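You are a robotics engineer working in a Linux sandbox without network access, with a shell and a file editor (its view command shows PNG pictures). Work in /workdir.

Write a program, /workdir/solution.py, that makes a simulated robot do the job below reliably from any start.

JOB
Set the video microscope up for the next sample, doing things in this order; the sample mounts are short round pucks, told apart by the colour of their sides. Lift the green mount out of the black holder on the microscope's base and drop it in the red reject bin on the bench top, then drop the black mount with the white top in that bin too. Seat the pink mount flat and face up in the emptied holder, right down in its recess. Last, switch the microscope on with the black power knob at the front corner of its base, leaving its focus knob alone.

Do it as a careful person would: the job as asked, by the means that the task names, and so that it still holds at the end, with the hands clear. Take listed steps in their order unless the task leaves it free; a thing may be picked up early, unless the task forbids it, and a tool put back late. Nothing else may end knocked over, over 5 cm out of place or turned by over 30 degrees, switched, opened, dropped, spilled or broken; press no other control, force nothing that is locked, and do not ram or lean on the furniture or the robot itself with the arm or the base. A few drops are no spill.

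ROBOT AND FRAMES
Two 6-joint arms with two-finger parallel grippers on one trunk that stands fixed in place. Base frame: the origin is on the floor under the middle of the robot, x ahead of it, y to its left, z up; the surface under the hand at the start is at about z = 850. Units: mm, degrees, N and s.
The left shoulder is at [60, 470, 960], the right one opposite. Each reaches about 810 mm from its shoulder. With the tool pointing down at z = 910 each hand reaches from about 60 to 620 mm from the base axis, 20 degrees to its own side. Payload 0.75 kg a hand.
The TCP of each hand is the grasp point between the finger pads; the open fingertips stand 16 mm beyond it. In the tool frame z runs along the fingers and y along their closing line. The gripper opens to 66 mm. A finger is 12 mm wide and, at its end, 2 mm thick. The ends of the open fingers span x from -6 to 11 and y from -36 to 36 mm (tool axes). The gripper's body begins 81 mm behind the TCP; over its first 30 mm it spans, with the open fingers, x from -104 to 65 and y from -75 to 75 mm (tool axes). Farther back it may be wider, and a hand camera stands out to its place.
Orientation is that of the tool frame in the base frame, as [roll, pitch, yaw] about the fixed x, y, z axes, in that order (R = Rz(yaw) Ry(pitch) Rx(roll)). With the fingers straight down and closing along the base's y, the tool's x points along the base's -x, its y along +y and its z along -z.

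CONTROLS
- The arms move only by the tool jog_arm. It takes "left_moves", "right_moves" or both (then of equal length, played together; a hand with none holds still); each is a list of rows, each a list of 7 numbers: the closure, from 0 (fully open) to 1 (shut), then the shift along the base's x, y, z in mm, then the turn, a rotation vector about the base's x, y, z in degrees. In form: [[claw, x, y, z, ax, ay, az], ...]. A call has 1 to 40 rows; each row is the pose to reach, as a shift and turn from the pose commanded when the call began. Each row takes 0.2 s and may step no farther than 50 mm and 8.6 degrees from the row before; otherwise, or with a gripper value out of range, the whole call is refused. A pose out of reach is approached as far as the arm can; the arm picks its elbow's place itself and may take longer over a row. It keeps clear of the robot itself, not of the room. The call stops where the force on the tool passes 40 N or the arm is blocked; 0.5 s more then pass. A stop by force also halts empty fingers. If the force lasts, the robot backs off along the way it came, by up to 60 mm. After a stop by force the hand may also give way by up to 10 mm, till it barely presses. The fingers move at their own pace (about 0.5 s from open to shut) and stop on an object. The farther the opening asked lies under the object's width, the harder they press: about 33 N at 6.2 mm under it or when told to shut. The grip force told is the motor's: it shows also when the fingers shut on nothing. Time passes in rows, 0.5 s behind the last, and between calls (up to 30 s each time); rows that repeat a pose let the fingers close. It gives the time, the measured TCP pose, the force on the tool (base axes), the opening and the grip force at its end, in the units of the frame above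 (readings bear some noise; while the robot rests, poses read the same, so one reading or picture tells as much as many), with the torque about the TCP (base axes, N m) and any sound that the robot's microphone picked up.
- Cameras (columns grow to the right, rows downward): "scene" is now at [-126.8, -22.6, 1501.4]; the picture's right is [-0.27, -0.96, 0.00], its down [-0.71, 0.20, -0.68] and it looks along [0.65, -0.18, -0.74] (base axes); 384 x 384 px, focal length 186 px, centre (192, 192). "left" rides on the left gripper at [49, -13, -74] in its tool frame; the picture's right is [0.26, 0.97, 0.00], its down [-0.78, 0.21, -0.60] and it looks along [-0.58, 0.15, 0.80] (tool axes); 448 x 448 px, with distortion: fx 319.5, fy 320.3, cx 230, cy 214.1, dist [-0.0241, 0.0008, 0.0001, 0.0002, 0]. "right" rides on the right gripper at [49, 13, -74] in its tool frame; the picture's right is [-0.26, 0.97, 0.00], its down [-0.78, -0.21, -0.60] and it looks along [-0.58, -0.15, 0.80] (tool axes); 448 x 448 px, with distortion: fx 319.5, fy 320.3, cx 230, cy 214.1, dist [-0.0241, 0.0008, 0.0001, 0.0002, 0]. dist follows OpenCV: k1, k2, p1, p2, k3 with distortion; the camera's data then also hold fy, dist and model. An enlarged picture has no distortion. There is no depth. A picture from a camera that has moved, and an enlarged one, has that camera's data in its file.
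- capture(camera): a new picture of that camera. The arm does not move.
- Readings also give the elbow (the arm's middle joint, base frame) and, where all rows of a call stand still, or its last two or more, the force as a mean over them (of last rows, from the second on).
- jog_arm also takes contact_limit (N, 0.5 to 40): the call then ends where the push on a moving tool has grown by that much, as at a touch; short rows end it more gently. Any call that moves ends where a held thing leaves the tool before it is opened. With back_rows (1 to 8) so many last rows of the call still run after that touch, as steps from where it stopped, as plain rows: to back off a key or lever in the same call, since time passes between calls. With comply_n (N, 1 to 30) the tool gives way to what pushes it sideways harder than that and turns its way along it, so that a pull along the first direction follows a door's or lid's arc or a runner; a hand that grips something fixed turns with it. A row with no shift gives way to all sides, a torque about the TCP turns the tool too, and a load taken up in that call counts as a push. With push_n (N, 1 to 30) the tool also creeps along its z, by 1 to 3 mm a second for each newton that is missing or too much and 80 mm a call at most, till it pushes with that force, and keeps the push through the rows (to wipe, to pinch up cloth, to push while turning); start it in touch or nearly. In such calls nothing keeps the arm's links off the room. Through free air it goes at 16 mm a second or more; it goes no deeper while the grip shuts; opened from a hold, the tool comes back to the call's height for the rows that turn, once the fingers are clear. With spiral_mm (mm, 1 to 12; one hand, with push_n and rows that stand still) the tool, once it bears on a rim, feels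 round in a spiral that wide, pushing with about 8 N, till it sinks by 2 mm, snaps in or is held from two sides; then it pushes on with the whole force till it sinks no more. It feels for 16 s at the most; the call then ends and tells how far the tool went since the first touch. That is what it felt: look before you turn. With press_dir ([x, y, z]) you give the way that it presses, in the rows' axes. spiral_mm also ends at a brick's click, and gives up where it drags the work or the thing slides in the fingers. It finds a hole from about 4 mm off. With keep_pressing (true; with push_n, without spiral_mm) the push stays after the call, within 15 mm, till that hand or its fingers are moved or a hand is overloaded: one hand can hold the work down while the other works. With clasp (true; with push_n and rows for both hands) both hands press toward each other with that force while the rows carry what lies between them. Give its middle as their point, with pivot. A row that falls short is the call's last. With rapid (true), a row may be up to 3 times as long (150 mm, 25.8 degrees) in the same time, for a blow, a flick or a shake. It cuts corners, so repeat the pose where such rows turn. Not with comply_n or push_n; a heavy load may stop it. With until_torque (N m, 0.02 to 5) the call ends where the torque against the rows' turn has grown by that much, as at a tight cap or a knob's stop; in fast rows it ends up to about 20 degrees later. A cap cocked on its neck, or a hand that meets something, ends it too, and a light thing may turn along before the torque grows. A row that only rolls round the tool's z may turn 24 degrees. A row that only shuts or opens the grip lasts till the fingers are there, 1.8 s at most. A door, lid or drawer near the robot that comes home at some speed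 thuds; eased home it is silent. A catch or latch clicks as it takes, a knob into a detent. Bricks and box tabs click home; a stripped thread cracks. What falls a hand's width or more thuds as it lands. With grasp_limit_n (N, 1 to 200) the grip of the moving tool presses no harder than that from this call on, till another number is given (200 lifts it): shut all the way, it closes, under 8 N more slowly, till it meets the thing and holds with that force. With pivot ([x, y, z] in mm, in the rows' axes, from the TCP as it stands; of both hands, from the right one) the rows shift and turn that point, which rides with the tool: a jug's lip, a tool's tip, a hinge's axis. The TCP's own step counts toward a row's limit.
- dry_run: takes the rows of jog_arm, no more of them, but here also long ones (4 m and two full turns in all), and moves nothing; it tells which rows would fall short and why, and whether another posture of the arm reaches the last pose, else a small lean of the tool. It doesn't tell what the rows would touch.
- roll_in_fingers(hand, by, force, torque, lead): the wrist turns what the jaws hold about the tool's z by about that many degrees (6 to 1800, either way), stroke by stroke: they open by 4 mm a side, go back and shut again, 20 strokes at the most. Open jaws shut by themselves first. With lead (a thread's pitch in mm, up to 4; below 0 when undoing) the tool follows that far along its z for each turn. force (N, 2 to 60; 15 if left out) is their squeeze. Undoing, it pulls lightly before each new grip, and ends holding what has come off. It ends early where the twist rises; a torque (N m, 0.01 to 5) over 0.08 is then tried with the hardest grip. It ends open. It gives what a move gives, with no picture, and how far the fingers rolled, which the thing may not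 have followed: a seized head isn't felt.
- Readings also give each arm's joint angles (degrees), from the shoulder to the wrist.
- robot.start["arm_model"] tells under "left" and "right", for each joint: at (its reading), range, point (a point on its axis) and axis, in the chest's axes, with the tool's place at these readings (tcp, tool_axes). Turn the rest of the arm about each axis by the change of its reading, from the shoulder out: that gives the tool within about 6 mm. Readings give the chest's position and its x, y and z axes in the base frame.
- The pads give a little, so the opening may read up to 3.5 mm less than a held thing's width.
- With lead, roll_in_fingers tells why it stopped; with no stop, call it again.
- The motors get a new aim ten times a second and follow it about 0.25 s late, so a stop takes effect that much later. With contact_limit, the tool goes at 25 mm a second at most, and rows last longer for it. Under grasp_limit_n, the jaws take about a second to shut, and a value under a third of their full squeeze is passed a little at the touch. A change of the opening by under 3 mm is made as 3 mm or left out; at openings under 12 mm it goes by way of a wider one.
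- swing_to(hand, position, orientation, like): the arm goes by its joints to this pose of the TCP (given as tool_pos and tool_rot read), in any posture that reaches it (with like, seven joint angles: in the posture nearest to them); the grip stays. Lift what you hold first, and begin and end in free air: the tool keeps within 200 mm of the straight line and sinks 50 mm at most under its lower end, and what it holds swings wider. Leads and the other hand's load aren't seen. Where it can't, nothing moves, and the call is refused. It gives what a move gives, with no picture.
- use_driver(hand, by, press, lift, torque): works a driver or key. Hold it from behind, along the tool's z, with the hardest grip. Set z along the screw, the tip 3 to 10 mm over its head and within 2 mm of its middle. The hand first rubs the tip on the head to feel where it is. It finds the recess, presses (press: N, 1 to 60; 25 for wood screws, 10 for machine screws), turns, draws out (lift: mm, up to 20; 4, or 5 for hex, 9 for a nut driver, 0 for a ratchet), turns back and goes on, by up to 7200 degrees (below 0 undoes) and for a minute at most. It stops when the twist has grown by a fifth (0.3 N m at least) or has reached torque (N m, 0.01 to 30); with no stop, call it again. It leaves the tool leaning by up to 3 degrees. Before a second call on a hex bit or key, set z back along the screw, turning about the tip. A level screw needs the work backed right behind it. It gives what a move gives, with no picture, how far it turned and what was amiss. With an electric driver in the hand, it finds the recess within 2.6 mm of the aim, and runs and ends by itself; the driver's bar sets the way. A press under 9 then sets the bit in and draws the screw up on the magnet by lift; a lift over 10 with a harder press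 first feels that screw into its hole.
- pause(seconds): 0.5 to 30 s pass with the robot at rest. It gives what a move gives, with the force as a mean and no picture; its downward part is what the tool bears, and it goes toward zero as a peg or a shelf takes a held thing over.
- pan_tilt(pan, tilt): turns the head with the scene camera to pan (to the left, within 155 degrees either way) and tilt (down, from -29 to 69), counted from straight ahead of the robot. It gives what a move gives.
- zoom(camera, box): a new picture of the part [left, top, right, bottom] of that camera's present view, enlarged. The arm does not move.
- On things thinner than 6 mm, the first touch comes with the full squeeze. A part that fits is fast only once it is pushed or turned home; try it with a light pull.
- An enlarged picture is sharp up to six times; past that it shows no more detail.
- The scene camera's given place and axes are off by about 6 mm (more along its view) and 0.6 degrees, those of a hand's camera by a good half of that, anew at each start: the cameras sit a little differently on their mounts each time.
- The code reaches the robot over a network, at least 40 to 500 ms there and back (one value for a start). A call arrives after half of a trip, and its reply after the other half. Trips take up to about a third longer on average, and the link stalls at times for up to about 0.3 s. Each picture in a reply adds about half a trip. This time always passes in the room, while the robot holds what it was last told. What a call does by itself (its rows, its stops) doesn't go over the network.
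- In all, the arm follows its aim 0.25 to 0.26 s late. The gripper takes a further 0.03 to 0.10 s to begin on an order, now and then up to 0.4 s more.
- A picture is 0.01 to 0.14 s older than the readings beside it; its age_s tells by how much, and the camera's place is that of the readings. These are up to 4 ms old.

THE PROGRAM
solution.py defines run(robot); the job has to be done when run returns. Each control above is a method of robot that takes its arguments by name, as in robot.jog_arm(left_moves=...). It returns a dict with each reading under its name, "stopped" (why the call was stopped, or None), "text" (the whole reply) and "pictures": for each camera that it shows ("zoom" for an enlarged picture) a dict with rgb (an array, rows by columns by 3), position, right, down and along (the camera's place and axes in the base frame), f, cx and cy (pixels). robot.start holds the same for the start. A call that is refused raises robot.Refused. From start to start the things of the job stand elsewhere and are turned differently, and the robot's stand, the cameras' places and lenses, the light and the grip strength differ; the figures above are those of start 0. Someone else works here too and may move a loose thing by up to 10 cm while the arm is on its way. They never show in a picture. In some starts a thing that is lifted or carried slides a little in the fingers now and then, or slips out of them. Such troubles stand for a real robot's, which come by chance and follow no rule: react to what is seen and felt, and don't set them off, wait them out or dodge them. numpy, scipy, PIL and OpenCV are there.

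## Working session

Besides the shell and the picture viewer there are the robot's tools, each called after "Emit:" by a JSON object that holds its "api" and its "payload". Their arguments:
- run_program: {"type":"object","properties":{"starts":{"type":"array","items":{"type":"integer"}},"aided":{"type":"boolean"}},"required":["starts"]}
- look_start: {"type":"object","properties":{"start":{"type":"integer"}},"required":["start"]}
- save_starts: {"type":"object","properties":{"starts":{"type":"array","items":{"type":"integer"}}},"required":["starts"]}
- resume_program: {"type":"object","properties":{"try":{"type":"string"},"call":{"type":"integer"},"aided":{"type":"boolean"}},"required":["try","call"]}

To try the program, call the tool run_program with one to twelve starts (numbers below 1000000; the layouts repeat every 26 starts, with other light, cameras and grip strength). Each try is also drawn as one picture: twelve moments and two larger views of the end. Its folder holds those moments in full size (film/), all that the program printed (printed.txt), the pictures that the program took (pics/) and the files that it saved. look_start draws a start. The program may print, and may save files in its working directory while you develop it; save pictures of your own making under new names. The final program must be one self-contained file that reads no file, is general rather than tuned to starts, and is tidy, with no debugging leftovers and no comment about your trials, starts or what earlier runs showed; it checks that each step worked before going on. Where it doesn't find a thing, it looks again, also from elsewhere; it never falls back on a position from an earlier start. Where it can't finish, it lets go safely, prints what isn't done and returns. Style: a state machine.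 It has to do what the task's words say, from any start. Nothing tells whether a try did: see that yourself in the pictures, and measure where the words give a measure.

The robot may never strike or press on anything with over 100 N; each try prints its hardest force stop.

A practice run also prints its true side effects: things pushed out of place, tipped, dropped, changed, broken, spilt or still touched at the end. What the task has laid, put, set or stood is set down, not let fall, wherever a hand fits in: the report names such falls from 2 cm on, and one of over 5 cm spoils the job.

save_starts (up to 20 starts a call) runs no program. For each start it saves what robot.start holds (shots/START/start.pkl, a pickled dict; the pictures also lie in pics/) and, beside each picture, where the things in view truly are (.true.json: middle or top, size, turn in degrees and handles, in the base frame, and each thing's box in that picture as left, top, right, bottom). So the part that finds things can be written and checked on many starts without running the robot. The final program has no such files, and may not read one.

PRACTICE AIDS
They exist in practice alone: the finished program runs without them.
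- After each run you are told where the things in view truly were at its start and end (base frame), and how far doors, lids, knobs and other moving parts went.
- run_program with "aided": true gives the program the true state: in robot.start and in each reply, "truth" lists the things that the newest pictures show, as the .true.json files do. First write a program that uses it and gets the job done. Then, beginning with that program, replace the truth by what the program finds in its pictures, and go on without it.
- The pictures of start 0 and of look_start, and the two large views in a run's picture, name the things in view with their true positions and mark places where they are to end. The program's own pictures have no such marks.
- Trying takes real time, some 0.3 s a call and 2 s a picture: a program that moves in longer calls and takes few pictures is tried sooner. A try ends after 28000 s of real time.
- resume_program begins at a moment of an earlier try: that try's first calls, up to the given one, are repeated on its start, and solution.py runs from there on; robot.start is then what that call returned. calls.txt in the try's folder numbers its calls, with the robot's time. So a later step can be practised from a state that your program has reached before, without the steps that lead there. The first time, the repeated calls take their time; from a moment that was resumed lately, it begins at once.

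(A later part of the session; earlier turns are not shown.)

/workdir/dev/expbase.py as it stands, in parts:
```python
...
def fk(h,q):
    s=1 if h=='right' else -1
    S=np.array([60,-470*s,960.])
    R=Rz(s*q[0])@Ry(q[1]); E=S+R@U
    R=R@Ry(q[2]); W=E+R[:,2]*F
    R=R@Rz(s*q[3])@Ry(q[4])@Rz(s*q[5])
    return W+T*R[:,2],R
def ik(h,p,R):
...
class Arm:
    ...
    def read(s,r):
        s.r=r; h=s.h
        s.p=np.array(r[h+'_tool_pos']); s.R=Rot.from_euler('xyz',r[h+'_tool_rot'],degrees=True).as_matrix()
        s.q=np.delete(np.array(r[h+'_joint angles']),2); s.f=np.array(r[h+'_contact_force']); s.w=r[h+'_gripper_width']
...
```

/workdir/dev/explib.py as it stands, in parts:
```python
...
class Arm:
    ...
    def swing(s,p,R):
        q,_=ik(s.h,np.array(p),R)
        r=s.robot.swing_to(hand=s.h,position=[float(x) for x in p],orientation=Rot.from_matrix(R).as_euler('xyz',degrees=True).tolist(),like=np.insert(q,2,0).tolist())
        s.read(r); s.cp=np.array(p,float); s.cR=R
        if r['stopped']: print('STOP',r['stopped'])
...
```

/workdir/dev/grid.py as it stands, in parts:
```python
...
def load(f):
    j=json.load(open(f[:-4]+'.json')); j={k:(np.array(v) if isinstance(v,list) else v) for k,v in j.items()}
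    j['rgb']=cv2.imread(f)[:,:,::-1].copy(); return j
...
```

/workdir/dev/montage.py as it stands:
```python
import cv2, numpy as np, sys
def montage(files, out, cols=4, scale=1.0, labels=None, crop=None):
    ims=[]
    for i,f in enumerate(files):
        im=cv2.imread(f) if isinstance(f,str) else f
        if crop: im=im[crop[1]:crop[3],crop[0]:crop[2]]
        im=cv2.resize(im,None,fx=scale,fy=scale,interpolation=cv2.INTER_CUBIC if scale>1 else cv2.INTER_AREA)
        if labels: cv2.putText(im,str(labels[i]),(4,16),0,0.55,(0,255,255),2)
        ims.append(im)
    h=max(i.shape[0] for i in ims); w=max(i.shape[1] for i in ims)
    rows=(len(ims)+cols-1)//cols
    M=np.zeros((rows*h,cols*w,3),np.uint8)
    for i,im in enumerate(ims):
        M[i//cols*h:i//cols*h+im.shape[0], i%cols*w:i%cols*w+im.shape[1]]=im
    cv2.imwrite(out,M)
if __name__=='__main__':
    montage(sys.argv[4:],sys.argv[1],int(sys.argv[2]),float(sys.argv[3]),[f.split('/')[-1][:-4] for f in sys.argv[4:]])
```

View /workdir/dev/m.png

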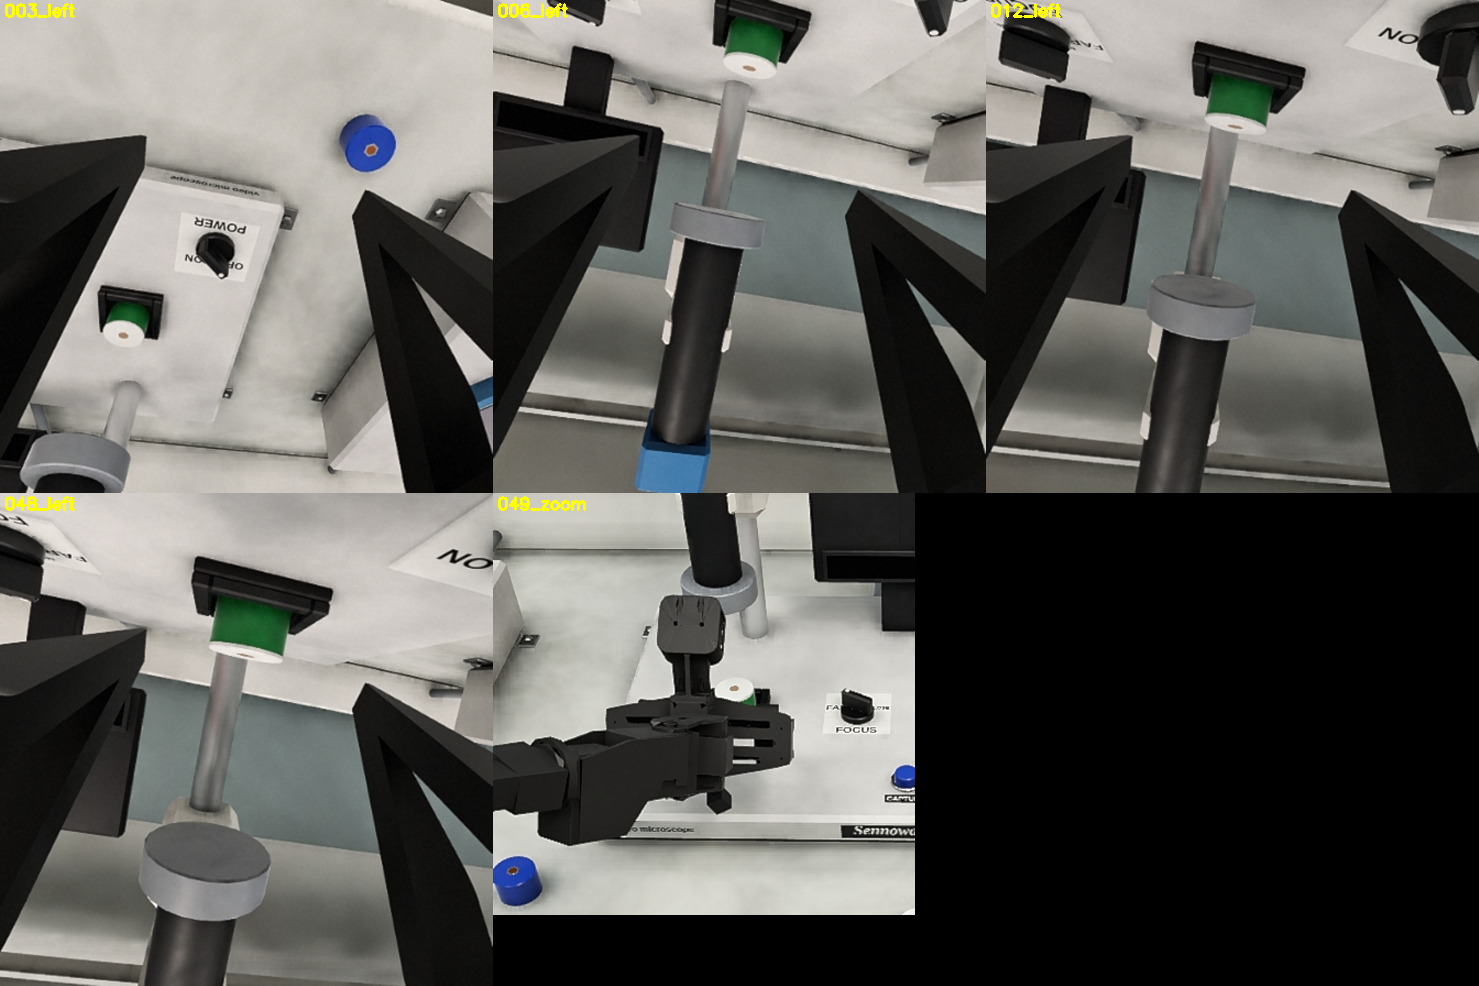

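```bash
cd /workdir; cat > dev/plot.py <<'E'
import cv2, numpy as np
COL=[(0,0,220),(0,150,0),(220,0,0),(0,160,220),(200,0,200),(150,150,0),(0,0,0),(120,120,120)]
def scatter(series,title='',size=250):
    im=np.full((size,size,3),255,np.uint8)
    X=np.concatenate([s[0] for s in series]);Y=np.concatenate([s[1] for s in series])
    x0,x1,y0,y1=X.min(),X.max()+1e-9,Y.min(),Y.max()+1e-9
    fx=lambda x:int(10+(x-x0)/(x1-x0)*(size-20)); fy=lambda y:int(size-14-(y-y0)/(y1-y0)*(size-34))
    cv2.line(im,(fx(0),0),(fx(0),size),(200,200,200)); cv2.line(im,(0,fy(0)),(size,fy(0)),(200,200,200))
    for i,(x,y) in enumerate(series):
        for a,b in zip(x,y): cv2.circle(im,(fx(a),fy(b)),2,COL[i%8],-1)
    cv2.putText(im,f'{title} y[{y0:.2f},{y1:.2f}]',(2,12),0,.42,(0,0,0)); cv2.putText(im,f'x[{x0:.2f},{x1:.2f}]',(2,size-2),0,.42,(0,0,0))
    cv2.rectangle(im,(0,0),(size-1,size-1),(0,0,0)); return im
E
cat > dev/fric.py <<'E'
import pickle,sys
sys.path.insert(0,'/workdir/dev')
exec(open('/workdir/dev/expbase.py').read())
from plot import *; from montage import montage
def jac(h,q):
    p0,R0=fk(h,q); J=np.zeros((6,6))
    for j in range(6):
        d=np.zeros(6); d[j]=.01; p,R=fk(h,q+d)
        J[:3,j]=(p-p0)/np.radians(.01)/1000; J[3:,j]=Rot.from_matrix(R@R0.T).as_rotvec()/np.radians(.01)
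    return J
S=[[[] for j in range(6)] for i in range(3)]
for s in (0,13,6):
    D=pickle.load(open(f'/workdir/runs/007_start{s}/data.pkl','rb'))
    for h in ('left','right'):
        L=[l for l in D['log'] if l['h']==h]
        if not L: continue
        qc=np.array([ik(h,l['cp'],l['cR'])[0] for l in L]); qm=np.array([l['q'] for l in L])
        tau=np.array([jac(h,l['q']).T@np.r_[l['f'],l['m']] for l in L])
        e=qc-qm; dq=np.diff(qm,axis=0)
        for j in range(6):
            S[0][j].append((np.arcsinh(dq[:,j]*3),e[1:,j])); S[1][j].append((e[:,j],tau[:,j])); S[2][j].append((np.arcsinh(dq[:,j]*3),tau[1:,j]))
montage([scatter(S[i][j],['e(dq)','tau(e)','tau(dq)'][i]+str(j)) for i in range(3) for j in range(6)],'/workdir/dev/p.png',6)
E
python3 dev/fric.py && echo ok
```

```text
ok
```

View /workdir/dev/p.png

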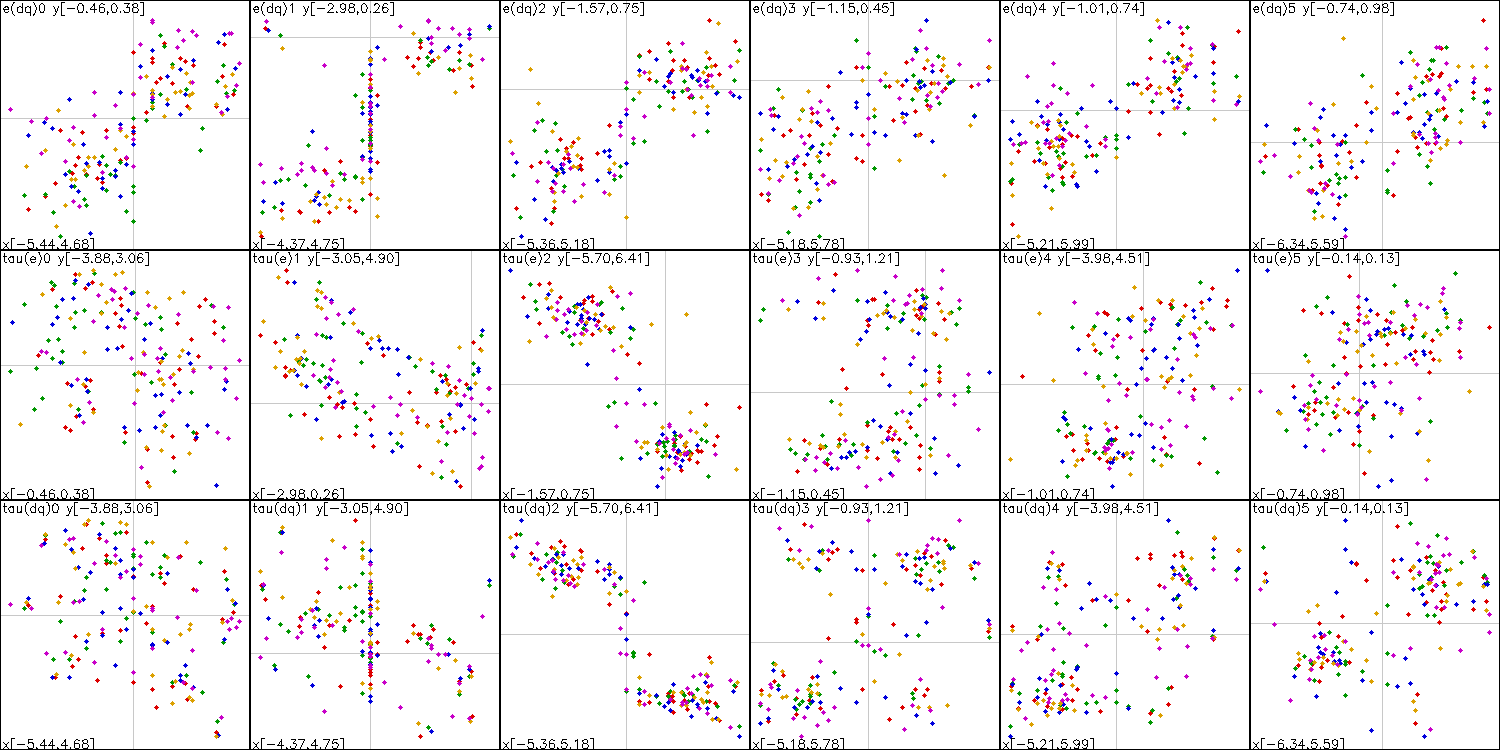

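```bash
mkdir -p /workdir/dev/src; cd /workdir/dev/src; cat > 10_geom.py <<'E'
import cv2
import numpy as np
from scipy.spatial import ConvexHull
from scipy.spatial.transform import Rotation

# ------------------------------------------------------------------------------------------
# Poses: 4 x 4 matrices, in mm; angles are in degrees
# ------------------------------------------------------------------------------------------

UP = np.array([0.0, 0.0, 1.0])


def turn(vector):
    return Rotation.from_rotvec(np.asarray(vector, float), degrees=True).as_matrix()


def turn_of(matrix):
    return Rotation.from_matrix(matrix).as_rotvec(degrees=True)


def rot_z(angle):
    c, s = np.cos(np.radians(angle)), np.sin(np.radians(angle))
    return np.array([[c, -s, 0], [s, c, 0], [0, 0, 1.0]])


def rot_y(angle):
    c, s = np.cos(np.radians(angle)), np.sin(np.radians(angle))
    return np.array([[c, 0, s], [0, 1.0, 0], [-s, 0, c]])


def pose(place=(0, 0, 0), axes=None):
    result = np.eye(4)
    result[:3, 3] = place
    if axes is not None:
        result[:3, :3] = axes
    return result


def inverse(a):
    return pose(-a[:3, :3].T @ a[:3, 3], a[:3, :3].T)


def apply(a, points):
    return np.asarray(points, float) @ a[:3, :3].T + a[:3, 3]


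def shifted(a, shift):
    return pose(a[:3, 3] + shift, a[:3, :3])


def nudged(a, step):
    """The pose shifted by step[:3] and turned about its own origin by step[3:]."""
    return pose(a[:3, 3] + step[:3], turn(step[3:]) @ a[:3, :3])


def step_between(a, b):
    return np.r_[b[:3, 3] - a[:3, 3], turn_of(b[:3, :3] @ a[:3, :3].T)]


def norm(vector):
    return float(np.linalg.norm(vector))


def bearing(vector):
    return float(np.degrees(np.arctan2(vector[1], vector[0])))


def angle_between(a, b):
    return float(np.degrees(np.arccos(np.clip(np.dot(a, b) / norm(a) / norm(b), -1, 1))))


def wrapped(angle):
    return (angle + 180) % 360 - 180


def spread(*sigmas):
    return np.diag(np.square(np.array(sigmas, float)) + 1e-8)


class Solid:
    """A convex piece of a thing. colour names the test that its pixels pass, if there is one."""

    def __init__(self, corners, colour=None, name=""):
        self.corners = np.array(corners, float)
        self.planes = np.unique(ConvexHull(self.corners).equations.round(6), axis=0)
        self.colour = colour
        self.name = name

    def hides(self, eye, points, margin):
        """Which points lie behind this solid (grown by margin) as seen from eye."""
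        height = self.planes[:, :3] @ eye + self.planes[:, 3] - margin
        slope = (points - eye) @ self.planes[:, :3].T
        with np.errstate(divide="ignore", invalid="ignore"):
            crossing = -height / slope
        enter = np.where(slope < 0, crossing, 0).max(axis=1)
        leave = np.where(slope > 0, crossing, 1).min(axis=1)
        return (enter < leave) & (enter < 1)

    def distance(self, points):
        """A lower bound of the distance of each point, below zero inside."""
        return (points @ self.planes[:, :3].T + self.planes[:, 3]).max(axis=1)


def box(xs, ys, zs):
    return [(x, y, z) for x in xs for y in ys for z in zs]


def cylinder(radius, zs, x=0.0, y=0.0, sides=36):
    angles = np.arange(sides) * 2 * np.pi / sides
    return [(x + radius * np.cos(a), y + radius * np.sin(a), z) for a in angles for z in zs]


class Body:
    """A rigid thing: its solids and its pose in the base frame."""

    def __init__(self, solids, at):
        self.solids = solids
        self.at = at

    @property
    def place(self):
        return self.at[:3, 3]

    @property
    def yaw(self):
        return bearing(self.at[:3, 0])


E
cat > 30_vision.py <<'E'
# ------------------------------------------------------------------------------------------
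# Seeing: colour tests, and fitting the outlines of solids to a picture
# ------------------------------------------------------------------------------------------

def has_colour(colour, rgb):
    """Tests white-balanced pixels (white is 1) for one of the colours of the job."""
    r, g, b = rgb[..., 0], rgb[..., 1], rgb[..., 2]
    most, least = rgb.max(axis=-1), rgb.min(axis=-1)
    if colour == "black":
        return (most < 0.33) & (most - least < 0.07)
    if colour == "white":
        return (least > 0.72) & (most - least < 0.14)
    if colour == "green":
        return (g > 1.35 * r + 0.03) & (g > 1.15 * b + 0.02)
    if colour == "pink":
        return (r > 1.17 * g + 0.02) & (r < 2.6 * g) & (b > g + 0.12 * (r - g)) & (b < r) & (r > 0.3)
    if colour == "red":
        return (r > 2.8 * g + 0.02) & (r > 2.8 * b + 0.02) & (g < b + 0.1 * r + 0.02) & (r > 0.13)
    if colour == "blue":
        return (b > 1.7 * r + 0.05) & (b > 1.6 * g + 0.03)
    if colour == "brown":
        return (r > 1.1 * g) & (g > 1.08 * b)
    raise ValueError(colour)


class View(Body):
    """A picture with its camera; at is the camera's pose (right, down, along)."""

    def __init__(self, picture):
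        axes = np.column_stack([picture["right"], picture["down"], picture["along"]])
        super().__init__([], pose(picture["position"], Rotation.from_matrix(axes).as_matrix()))
        self.focal = np.array([picture["f"], picture.get("fy", picture["f"])], float)
        self.centre = np.array([picture["cx"], picture["cy"]], float) - 0.5
        self.dist = np.array(picture.get("dist", np.zeros(5)), float)
        rgb = np.asarray(picture["rgb"], np.float32)
        self.size = np.array(rgb.shape[1::-1])
        sample = rgb[::3, ::3].reshape(-1, 3)
        low, high = np.percentile(sample.min(axis=1), [86, 97])
        bright = sample[(sample.min(axis=1) >= low) & (sample.min(axis=1) <= high)]
        self.rgb = rgb / np.maximum(np.median(bright, axis=0), 1)

    def to_pixels(self, flat):
        k1, k2, p1, p2, k3 = self.dist
        x, y = flat[..., 0], flat[..., 1]
        rr = np.minimum(x * x + y * y, 4.0)
        radial = 1 + rr * (k1 + rr * (k2 + rr * k3))
        bent = np.stack([x * radial + 2 * p1 * x * y + p2 * (rr + 2 * x * x),
                         y * radial + 2 * p2 * x * y + p1 * (rr + 2 * y * y)], axis=-1)
        return bent * self.focal + self.centre

    def project(self, points):
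        local = apply(inverse(self.at), points)
        return self.to_pixels(local[..., :2] / np.maximum(local[..., 2:], 1.0))

    def shows(self, points, border=0):
        pixels = self.project(points)
        return np.all((pixels >= border) & (pixels <= self.size - 1 - border), axis=-1)

    def ray(self, pixel):
        flat = (np.asarray(pixel, float) - self.centre) / self.focal
        for _ in range(4):
            flat = flat + (pixel - self.to_pixels(flat)) / self.focal
        direction = self.at[:3, :3] @ np.r_[flat, 1.0]
        return direction / norm(direction)

    def on_level(self, pixel, z):
        """Where the ray through the pixel meets the height z; None if it never does."""
        direction = self.ray(pixel)
        length = (z - self.place[2]) / direction[2] if abs(direction[2]) > 1e-3 else -1
        return self.place + length * direction if length > 0 else None

    def scale(self, point):
        """Pixels per mm at that point."""
        return self.focal[0] / max(float((point - self.place) @ self.at[:3, 2]), 1.0)

    def colours_at(self, pixels):
        pixels = np.asarray(pixels, np.float32)
        return cv2.remap(self.rgb, pixels[..., 0], pixels[..., 1], cv2.INTER_LINEAR,
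                         borderMode=cv2.BORDER_REPLICATE)

    def patches(self, colour, least_area):
        """The connected patches of that colour, largest first, as arrays of pixels."""
        mask = has_colour(colour, cv2.GaussianBlur(self.rgb, (0, 0), 0.8)).astype(np.uint8)
        mask = cv2.morphologyEx(mask, cv2.MORPH_OPEN, np.ones((3, 3), np.uint8))
        count, labels, stats, _ = cv2.connectedComponentsWithStats(mask)
        large = [i for i in range(1, count) if stats[i, cv2.CC_STAT_AREA] >= least_area]
        found = [np.argwhere(labels == i)[:, ::-1].astype(float) for i in large]
        return sorted(found, key=len, reverse=True)

    def outline(self, body, solid, bodies):
        """Points (base frame) along the visible outline of a solid, with outward picture normals."""
        corners = apply(body.at, solid.corners)
        local = apply(inverse(self.at), corners)
        nothing = np.zeros((0, 3)), np.zeros((0, 2))
        if local[:, 2].min() < 8:
            return nothing
        flat = local[:, :2] / local[:, 2:] * self.focal[0]
        ring = cv2.convexHull(flat.astype(np.float32), returnPoints=False).ravel()
        start, end = ring, np.roll(ring, -1)
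        sides = flat[end] - flat[start]
        lengths = np.linalg.norm(sides, axis=1) + 1e-9
        ends = np.cumsum(lengths)
        gap = max(np.clip(ends[-1] / 60, 2.5, 6.0), ends[-1] / 500)
        along = np.arange(gap / 2, ends[-1], gap)
        side = np.searchsorted(ends, along)
        part = 1 - (ends[side] - along) / lengths[side]
        near, far = local[start[side], 2], local[end[side], 2]
        part = part * near / (part * near + (1 - part) * far)
        points = corners[start[side]] + part[:, None] * (corners[end[side]] - corners[start[side]])
        normals = np.column_stack([sides[side, 1], -sides[side, 0]]) / lengths[side, None]
        keep = self.shows(points, border=4)
        for other in bodies:
            back = inverse(other.at)
            eye, seen = apply(back, self.place), apply(back, points)
            for piece in other.solids:
                if piece is not solid and keep.any():
                    margin = 1.5 if piece.name == "finger" else -0.3
                    keep[keep] = ~piece.hides(eye, seen[keep], margin)
        return points[keep], normals[keep]

    def find_edges(self, points, normals, colour, reach):
        """Along each normal, the nearest place where that colour ends: (found, pixels)."""
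        pixels = self.project(points)
        offsets = np.arange(-reach - 3, reach + 3.25, 0.5)
        lines = pixels[:, None] + offsets[None, :, None] * normals[:, None]
        profile = self.colours_at(lines)
        inside = has_colour(colour, profile)
        count = len(offsets) - 12
        window = lambda values, i: values[:, i:i + count]
        leaves = (window(inside, 2) & window(inside, 3) & window(inside, 5)
                  & ~window(inside, 6) & ~window(inside, 9) & ~window(inside, 10))
        leaves &= np.linalg.norm(window(profile, 1) - window(profile, 11), axis=2) > 0.16
        leaves &= np.all((window(lines, 6) > 3) & (window(lines, 6) < self.size - 4), axis=2)
        first = np.where(leaves, np.abs(offsets[6:6 + count]), 1e6).argmin(axis=1)
        rows = np.arange(len(points))
        across = profile[rows[:, None], first[:, None] + np.arange(13)]
        inner, outer = across[:, :3].mean(axis=1), across[:, -3:].mean(axis=1)
        contrast = inner - outer
        share = np.einsum("nkc,nc->nk", across - outer[:, None], contrast)
        share /= np.square(contrast).sum(axis=1, keepdims=True) + 1e-6
        edge = offsets[first] - 0.25 + 0.5 * np.clip(share, 0, 1).sum(axis=1)
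        return leaves[rows, first], pixels + edge[:, None] * normals

    def fit(self, bodies, free, reaches=(10, 6, 3, 2), only=None):
        """Moves the bodies in free (body: covariance of its pose; the view may be one) until the
        outlines of the coloured solids lie on the edges in the picture. Returns the share of
        each solid's outline that matches, by name, and the covariances that remain."""
        order = list(free)
        priors = [body.at.copy() for body in order]
        belief = np.zeros((6 * len(order),) * 2)
        for i, body in enumerate(order):
            belief[6 * i:6 * i + 6, 6 * i:6 * i + 6] = np.linalg.inv(free[body])
        information, tally = belief, {}
        for reach in reaches:
            edges = []
            for body in bodies:
                for solid in body.solids:
                    if solid.colour and (only is None or solid.name in only):
                        points, normals = self.outline(body, solid, bodies)
                        if len(points):
                            found, pixels = self.find_edges(points, normals, solid.colour, reach)
                            edges.append((body, solid, apply(inverse(body.at), points[found]),
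                                          normals[found], pixels[found], len(points)))
            for _ in range(4):
                information, tally = belief.copy(), {}
                pull = belief @ np.concatenate([step_between(b.at, p) for b, p in zip(order, priors)]
                                               or [np.zeros(0)])
                for body, solid, local, normals, pixels, expected in edges:
                    points = apply(body.at, local)
                    miss = np.sum((pixels - self.project(points)) * normals, axis=1)
                    seen = apply(inverse(self.at), points)
                    slope = np.column_stack([normals, -np.sum(normals * seen[:, :2], axis=1) / seen[:, 2]])
                    slope = (slope * self.focal[0] / seen[:, 2:]) @ self.at[:3, :3].T
                    jacobian = np.zeros((len(points), len(pull)))
                    for i, other in enumerate(order):
                        if other is body or other is self:
                            lever = np.radians(np.cross(points - other.place, slope))
                            sign = -1 if other is self else 1
                            jacobian[:, 6 * i:6 * i + 6] = sign * np.hstack([slope, lever])
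                    weight = 0.5 / (1 + np.square(miss / (0.4 * reach))) ** 2
                    information += jacobian.T @ (jacobian * weight[:, None])
                    pull += jacobian.T @ (weight * miss)
                    close = np.abs(miss) < 1.0 + 0.35 * self.scale(body.place)
                    tally[solid.name] = tally.get(solid.name, 0) + np.array([close.sum(), expected])
                step = np.linalg.solve(information, pull)
                for i, body in enumerate(order):
                    body.at = nudged(body.at, step[6 * i:6 * i + 6])
        remaining = np.linalg.inv(information)
        return Match({name: hits / max(total, 12) for name, (hits, total) in tally.items()},
                     {body: remaining[6 * i:6 * i + 6, 6 * i:6 * i + 6] for i, body in enumerate(order)})


class Match:
    def __init__(self, shares, doubts):
        self.shares = shares
        self.doubts = doubts

    def __getitem__(self, name):
        return self.shares.get(name, 0.0)


E
cd ..; cat > v.py <<'E'
import sys, pickle, json, glob
sys.path.insert(0,'/workdir/dev')
for f in sorted(glob.glob('/workdir/dev/src/[1-9]*.py')): exec(compile(open(f).read(),f,'exec'))
from montage import montage
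np.set_printoptions(precision=1,suppress=True,linewidth=200)
def loadpic(f):
    j=json.load(open(f[:-4]+'.json')); j={k:(np.array(v) if isinstance(v,list) else v) for k,v in j.items()}
    j['rgb']=cv2.imread(f)[:,:,::-1].copy(); return j
def draw(v,bodies,s=2,edges=True,wire=False,gamma=0.8):
    im=cv2.resize((np.clip(v.rgb[:,:,::-1]*.85,0,1)**gamma*255).astype(np.uint8),None,fx=s,fy=s,interpolation=cv2.INTER_CUBIC)
    P=lambda u:tuple(np.round((np.clip(u,-3000,3000)+.5)*s-.5).astype(int).tolist())
    for b in bodies:
        for so in b.solids:
            pts,n=v.outline(b,so,[] if wire else bodies)
            if not len(pts): continue
            ok=np.zeros(len(pts),bool)
            if edges and so.colour:
                f,px=v.find_edges(pts,n,so.colour,2); ok=f&(np.linalg.norm(px-v.project(pts),axis=1)<1.5)
            for u,o in zip(v.project(pts),ok): cv2.circle(im,P(u),1,(0,255,0) if o else ((0,0,255) if so.colour else (255,200,0)),-1)
    return im
E
cat > t1.py <<'E'
exec(open('/workdir/dev/v.py').read())
D=pickle.load(open('/workdir/runs/007_start6/data.pkl','rb'))
ims=[draw(View(p['pic']),[],s=2,gamma=.7) for p in D['pics'] if p['h']=='scene']
montage([ims[0],ims[2]],'/workdir/dev/m.png',2)
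E
python3 t1.py && echo ok
```

```text
ok
```

View /workdir/dev/m.png

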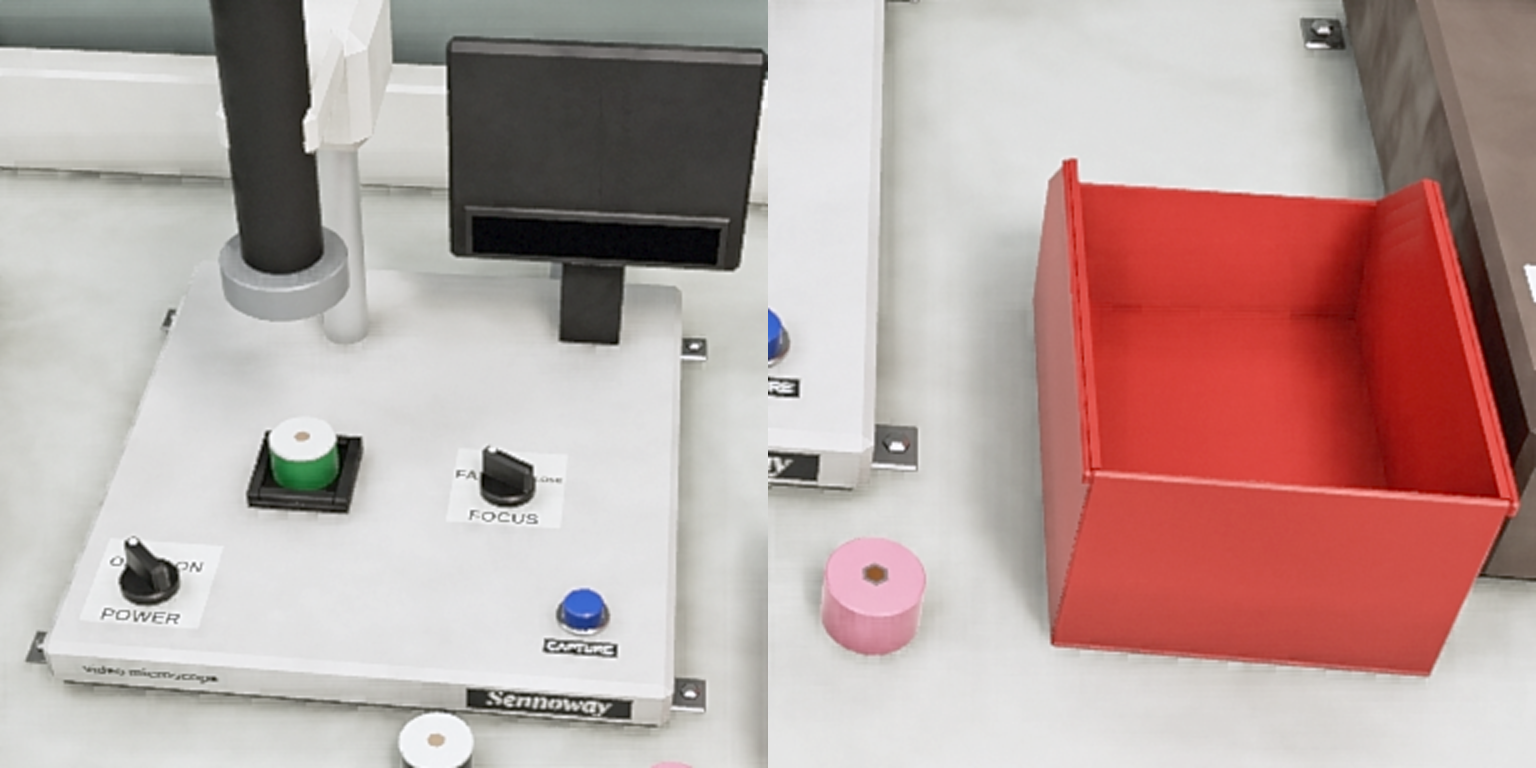

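```bash
cd /workdir/dev; cat ../runs/007_start6/printed.txt | head; cat > t1.py <<'E'
exec(open('/workdir/dev/v.py').read())
from scipy.optimize import least_squares
D=pickle.load(open('/workdir/runs/007_start6/data.pkl','rb'))
V=[View(p['pic']) for p in D['pics'] if p['h']=='scene']
O=D['H']-[0,0,41]
v=V[0]; a0=v.at.copy()
px=lambda u,w:(np.array([u,w])+.5)/2-.5
obs=[((0,0,67),px(302,436)),((-100,-170,48),px(583,602)),((-187,-100,26),px(435,740))]
def r(x):
    v.at=nudged(a0,x); return np.r_[np.concatenate([v.project(O+X)-u for X,u in obs]),x/[6,6,6,.6,.6,.6]]
x=least_squares(r,np.zeros(6)).x; print(x,r(x))
for n,u,w,z in (('holder fl',248,507,35),('holder fr',347,512,35),('holder bl',266,432,47),('holder br',362,437,47),('holder fl top',249,488,47),('base fl',62,680,0),('base fr',660,725,0),('base br',681,288,35),('base bl',197,264,35),('stand fl',559,340,35),('stand fr',619,344,35),('post',345,332,35),('knob dot',132,543,57),('focus dot',492,451,57),('knob l',118,580,42),('knob r',179,580,42),('btn l',563,603,48),('btn r',603,603,48)):
    print(n,v.on_level(px(u,w),850+z)-O)
def onx(u,w,X):
    d=v.ray(px(u,w)); return v.place+d*(O[0]+X-v.place[0])/d[0]-O
for n,u,w,X in (('mon bl',452,255,122),('mon br',738,270,122),('mon tl',448,46,122),('mon tr',767,58,122),('ring front bot',285,320,-35),('ring front top',283,292,-35),('ring l',219,258,0),('ring r',349,258,0),('tube l',241,250,0),('tube r',322,250,0),('clamp',340,148,100),('clamp',312,150,0)):
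    print(n,onx(u,w,X))
v=V[2]; v.at=nudged(v.at,x); B=np.array([480,-180,850])
for n,u,w,z in (('near bl',1052,644,0),('near br',1430,675,0),('near tl',1085,472,100),('near tr',1517,502,100),('far tl',1066,159,100),('far tr',1437,181,100),('low l',1080,184,55),('low r',1378,201,55),('floor fr',1355,318,3),('dryer',1482,578,0)):
    print(n,v.on_level(px(u-768,w),850+z)-B)
E
python3 t1.py
```

```text
[-0.7  2.2 -2.3 -0.   0.4  0.6] [-0.1  0.3 -0.2 -0.2  0.2 -0.  -0.1  0.4 -0.4 -0.   0.7  1. ]
holder fl [-28.7  29.2  35. ]
holder fr [-26.9 -29.2  35. ]
holder bl [26.5 28.1 47. ]
holder br [ 27.9 -30.4  47. ]
holder fl top [-25.5  28.   47. ]
base fl [-143.7  114.5    0. ]
base fr [-141.8 -216.8    0. ]
base br [ 225.4 -220.7   35. ]
base bl [219.5 115.3  35. ]
stand fl [ 156.3 -141.5   35. ]
stand fr [ 156.  -180.9   35. ]
post [150.3  -0.   35. ]
knob dot [-89.4  79.8  57. ]
focus dot [  10.8 -110.4   57. ]
knob l [-104.    86.3   42. ]
knob r [-100.5   52.8   42. ]
btn l [-102.2 -159.5   48. ]
btn r [ -99.9 -181.    48. ]
mon bl [122.  -74.8 116.6]
mon br [ 122.  -247.7  117.8]
mon tl [122.  -73.2 248.7]
mon tr [ 122.  -246.7  250.7]
ring front bot [-35.   -5.2 172.5]
ring front top [-35.   -5.6 189.5]
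ring l [  0.   35.8 184.6]
ring r [  0.  -34.2 189.3]
tube l [  0.   23.4 190.3]
tube r [  0.  -20.1 193.2]
clamp [100.  -13.8 196.3]
clamp [  0.  -18.7 250.3]
near bl [-102.6   67.8    0. ]
near br [-102.2  -72.8    0. ]
near tl [-103.8   72.   100. ]
near tr [-102.  -74.  100.]
far tl [ 64.   70.5 100. ]
far tr [ 65.9 -75.  100. ]
low l [102.4  55.6  55. ]
low r [104.7 -69.6  55. ]
floor fr [ 86.8 -70.7   3. ]
dryer [ -52.6 -100.7    0. ]
```

```bash
cd /workdir/dev; cat > t2.py <<'E'
exec(open('/workdir/dev/v.py').read())
from scipy.optimize import least_squares
from scipy.sparse import lil_matrix
MOUNT={}
for h,s in (('left',1),('right',-1)):
    Ms=[]
    for i in range(26):
        d=pickle.load(open(f'/workdir/shots/{i}/start.pkl','rb'))
        T=pose(d[h+'_tool_pos'],Rotation.from_euler('xyz',d[h+'_tool_rot'],degrees=True).as_matrix())
        Ms.append(inverse(T)@View(d['pictures'][h]).at)
    MOUNT[h]=pose(np.median([m[:3,3] for m in Ms],axis=0),Rotation.from_matrix([m[:3,:3] for m in Ms]).mean().as_matrix())
    print(h,np.round(MOUNT[h],4).tolist(),np.std([m[:3,3] for m in Ms],axis=0))
pickle.dump(MOUNT,open('mount.pkl','wb'))
def fingers(P,w):
    out=[]
    for s in (-1,1):
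        c=[(x,s*(w/2+y),16) for x in (P['xa'],P['xb']) for y in (P['y0'],P['tt'])]+[(x,s*(w/2+y),-30) for x in (P['xc'],P['xd']) for y in (P['yi'],P['tb'])]
        out.append(np.array(c))
    return out
P=dict(xa=10,xb=-1,y0=0,tt=2,xc=19,xd=-18,yi=0,tb=16)
ims=[];data=[]
for i in range(26):
    d=pickle.load(open(f'/workdir/shots/{i}/start.pkl','rb'))
    for h in ('left','right'):
        v=View(d['pictures'][h]); v.at=MOUNT[h].copy(); data.append((v,h,d[h+'_gripper_width']))
def sd(v,corners,px):
    u=v.project(corners); l=apply(inverse(v.at),corners)
    f=l[:,:2]/l[:,2:]; ring=cv2.convexHull(f.astype(np.float32),returnPoints=False).ravel()
    q=(px-v.centre)/v.focal
    for _ in range(3): q=q+(px-v.to_pixels(q))/v.focal
    a=f[ring]; e=np.roll(a,-1,0)-a; n=np.c_[e[:,1],-e[:,0]]/(np.linalg.norm(e,axis=1)[:,None]+1e-12)
    return ((q[:,None]-a[None])*n[None]).sum(2).max(1)*v.focal[0]
if __name__=='__main__':
  for it in range(3):
    obs=[]
    for v,h,w in data:
        b=Body([Solid(c,'black','f') for c in fingers(P,w)],np.eye(4))
        m=v.fit([b],{v:spread(3,3,3,.05,.05,.05)},reaches=(24,16,8,4,2) if it==0 else (6,3,2))
        o=[]
        for so in b.solids:
            pts,n=v.outline(b,so,[b]); k=pts[:,2]>-25; f,px=v.find_edges(pts[k],n[k],'black',8 if it<2 else 4); o.append(px[f])
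        obs.append(o)
    keys=list(P); A=[MOUNT[h] for v,h,w in data]
    def res(x):
        Q=dict(zip(keys,x)); r=[]
        for i,((v,h,w),o) in enumerate(zip(data,obs)):
            t=x[len(keys)+3*i:][:3]; v.at=shifted(A[i],t)
            r+=[sd(v,c,px) for c,px in zip(fingers(Q,w),o)]+[t/3]
        return np.concatenate(r+[[Q['y0']*5,Q['yi']*.3]])
    n=[len(o[0])+len(o[1])+3 for o in obs]; S=lil_matrix((sum(n)+2,len(keys)+3*len(data))); S[:,:len(keys)]=1; k=0
    for i,m in enumerate(n): S[k:k+m,len(keys)+3*i:len(keys)+3*i+3]=1; k+=m
    x0=np.r_[list(P.values()),np.concatenate([v.place-a[:3,3] for (v,h,w),a in zip(data,A)])]
    s=least_squares(res,x0,jac_sparsity=S,loss='soft_l1',f_scale=.5,max_nfev=40,x_scale='jac'); res(s.x)
    P=dict(zip(keys,s.x.round(2).tolist())); t=s.x[len(keys):].reshape(-1,3); print(P,np.median(np.abs(s.fun)),t.mean(0),t.std(0),t[::2].mean(0),np.abs(t).max(0))
  montage([draw(v,[Body([Solid(c,'black','f') for c in fingers(P,w)],np.eye(4))],s=2,gamma=.5)[150:650] for v,h,w in data[6:10]],'m.png',2,.85)
E
time python3 t2.py
```

```text
left [[0.256, -0.776, -0.5765, 48.2511], [0.9667, 0.2055, 0.1527, -12.6457], [-0.0, -0.5964, 0.8027, -73.9861], [0.0, 0.0, 0.0, 1.0]] [0.9 0.6 0.7]
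right [[-0.256, -0.7759, -0.5766, 48.5428], [0.9667, -0.2055, -0.1527, 12.83], [0.0, -0.5965, 0.8026, -74.3655], [0.0, 0.0, 0.0, 1.0]] [0.3 0.3 0.2]
{'xa': 8.41, 'xb': -1.4, 'y0': -0.03, 'tt': 2.03, 'xc': 17.39, 'xd': -17.9, 'yi': 4.38, 'tb': 22.96} 0.22424423830841655 [ 0.4 -0.2  0.2] [2.6 2.6 4.1] [ 0.4 -0.2 -0.3] [ 6.9  5.3 11.5]
{'xa': 8.12, 'xb': -1.77, 'y0': -0.03, 'tt': 1.75, 'xc': 16.92, 'xd': -18.27, 'yi': 4.48, 'tb': 23.29} 0.21913989819680596 [ 0.1 -0.2  0.3] [2.7 2.6 3.9] [ 0.  -0.3 -0.3] [7.3 5.3 9.5]
{'xa': 8.13, 'xb': -1.76, 'y0': -0.04, 'tt': 1.72, 'xc': 16.88, 'xd': -18.29, 'yi': 4.49, 'tb': 23.42} 0.21881073870353474 [ 0.1 -0.2  0.3] [2.7 2.6 3.9] [ 0.  -0.3 -0.3] [7.3 5.3 9.4]
real	0m12.199s
user	0m12.180s
sys	0m0.220s
```

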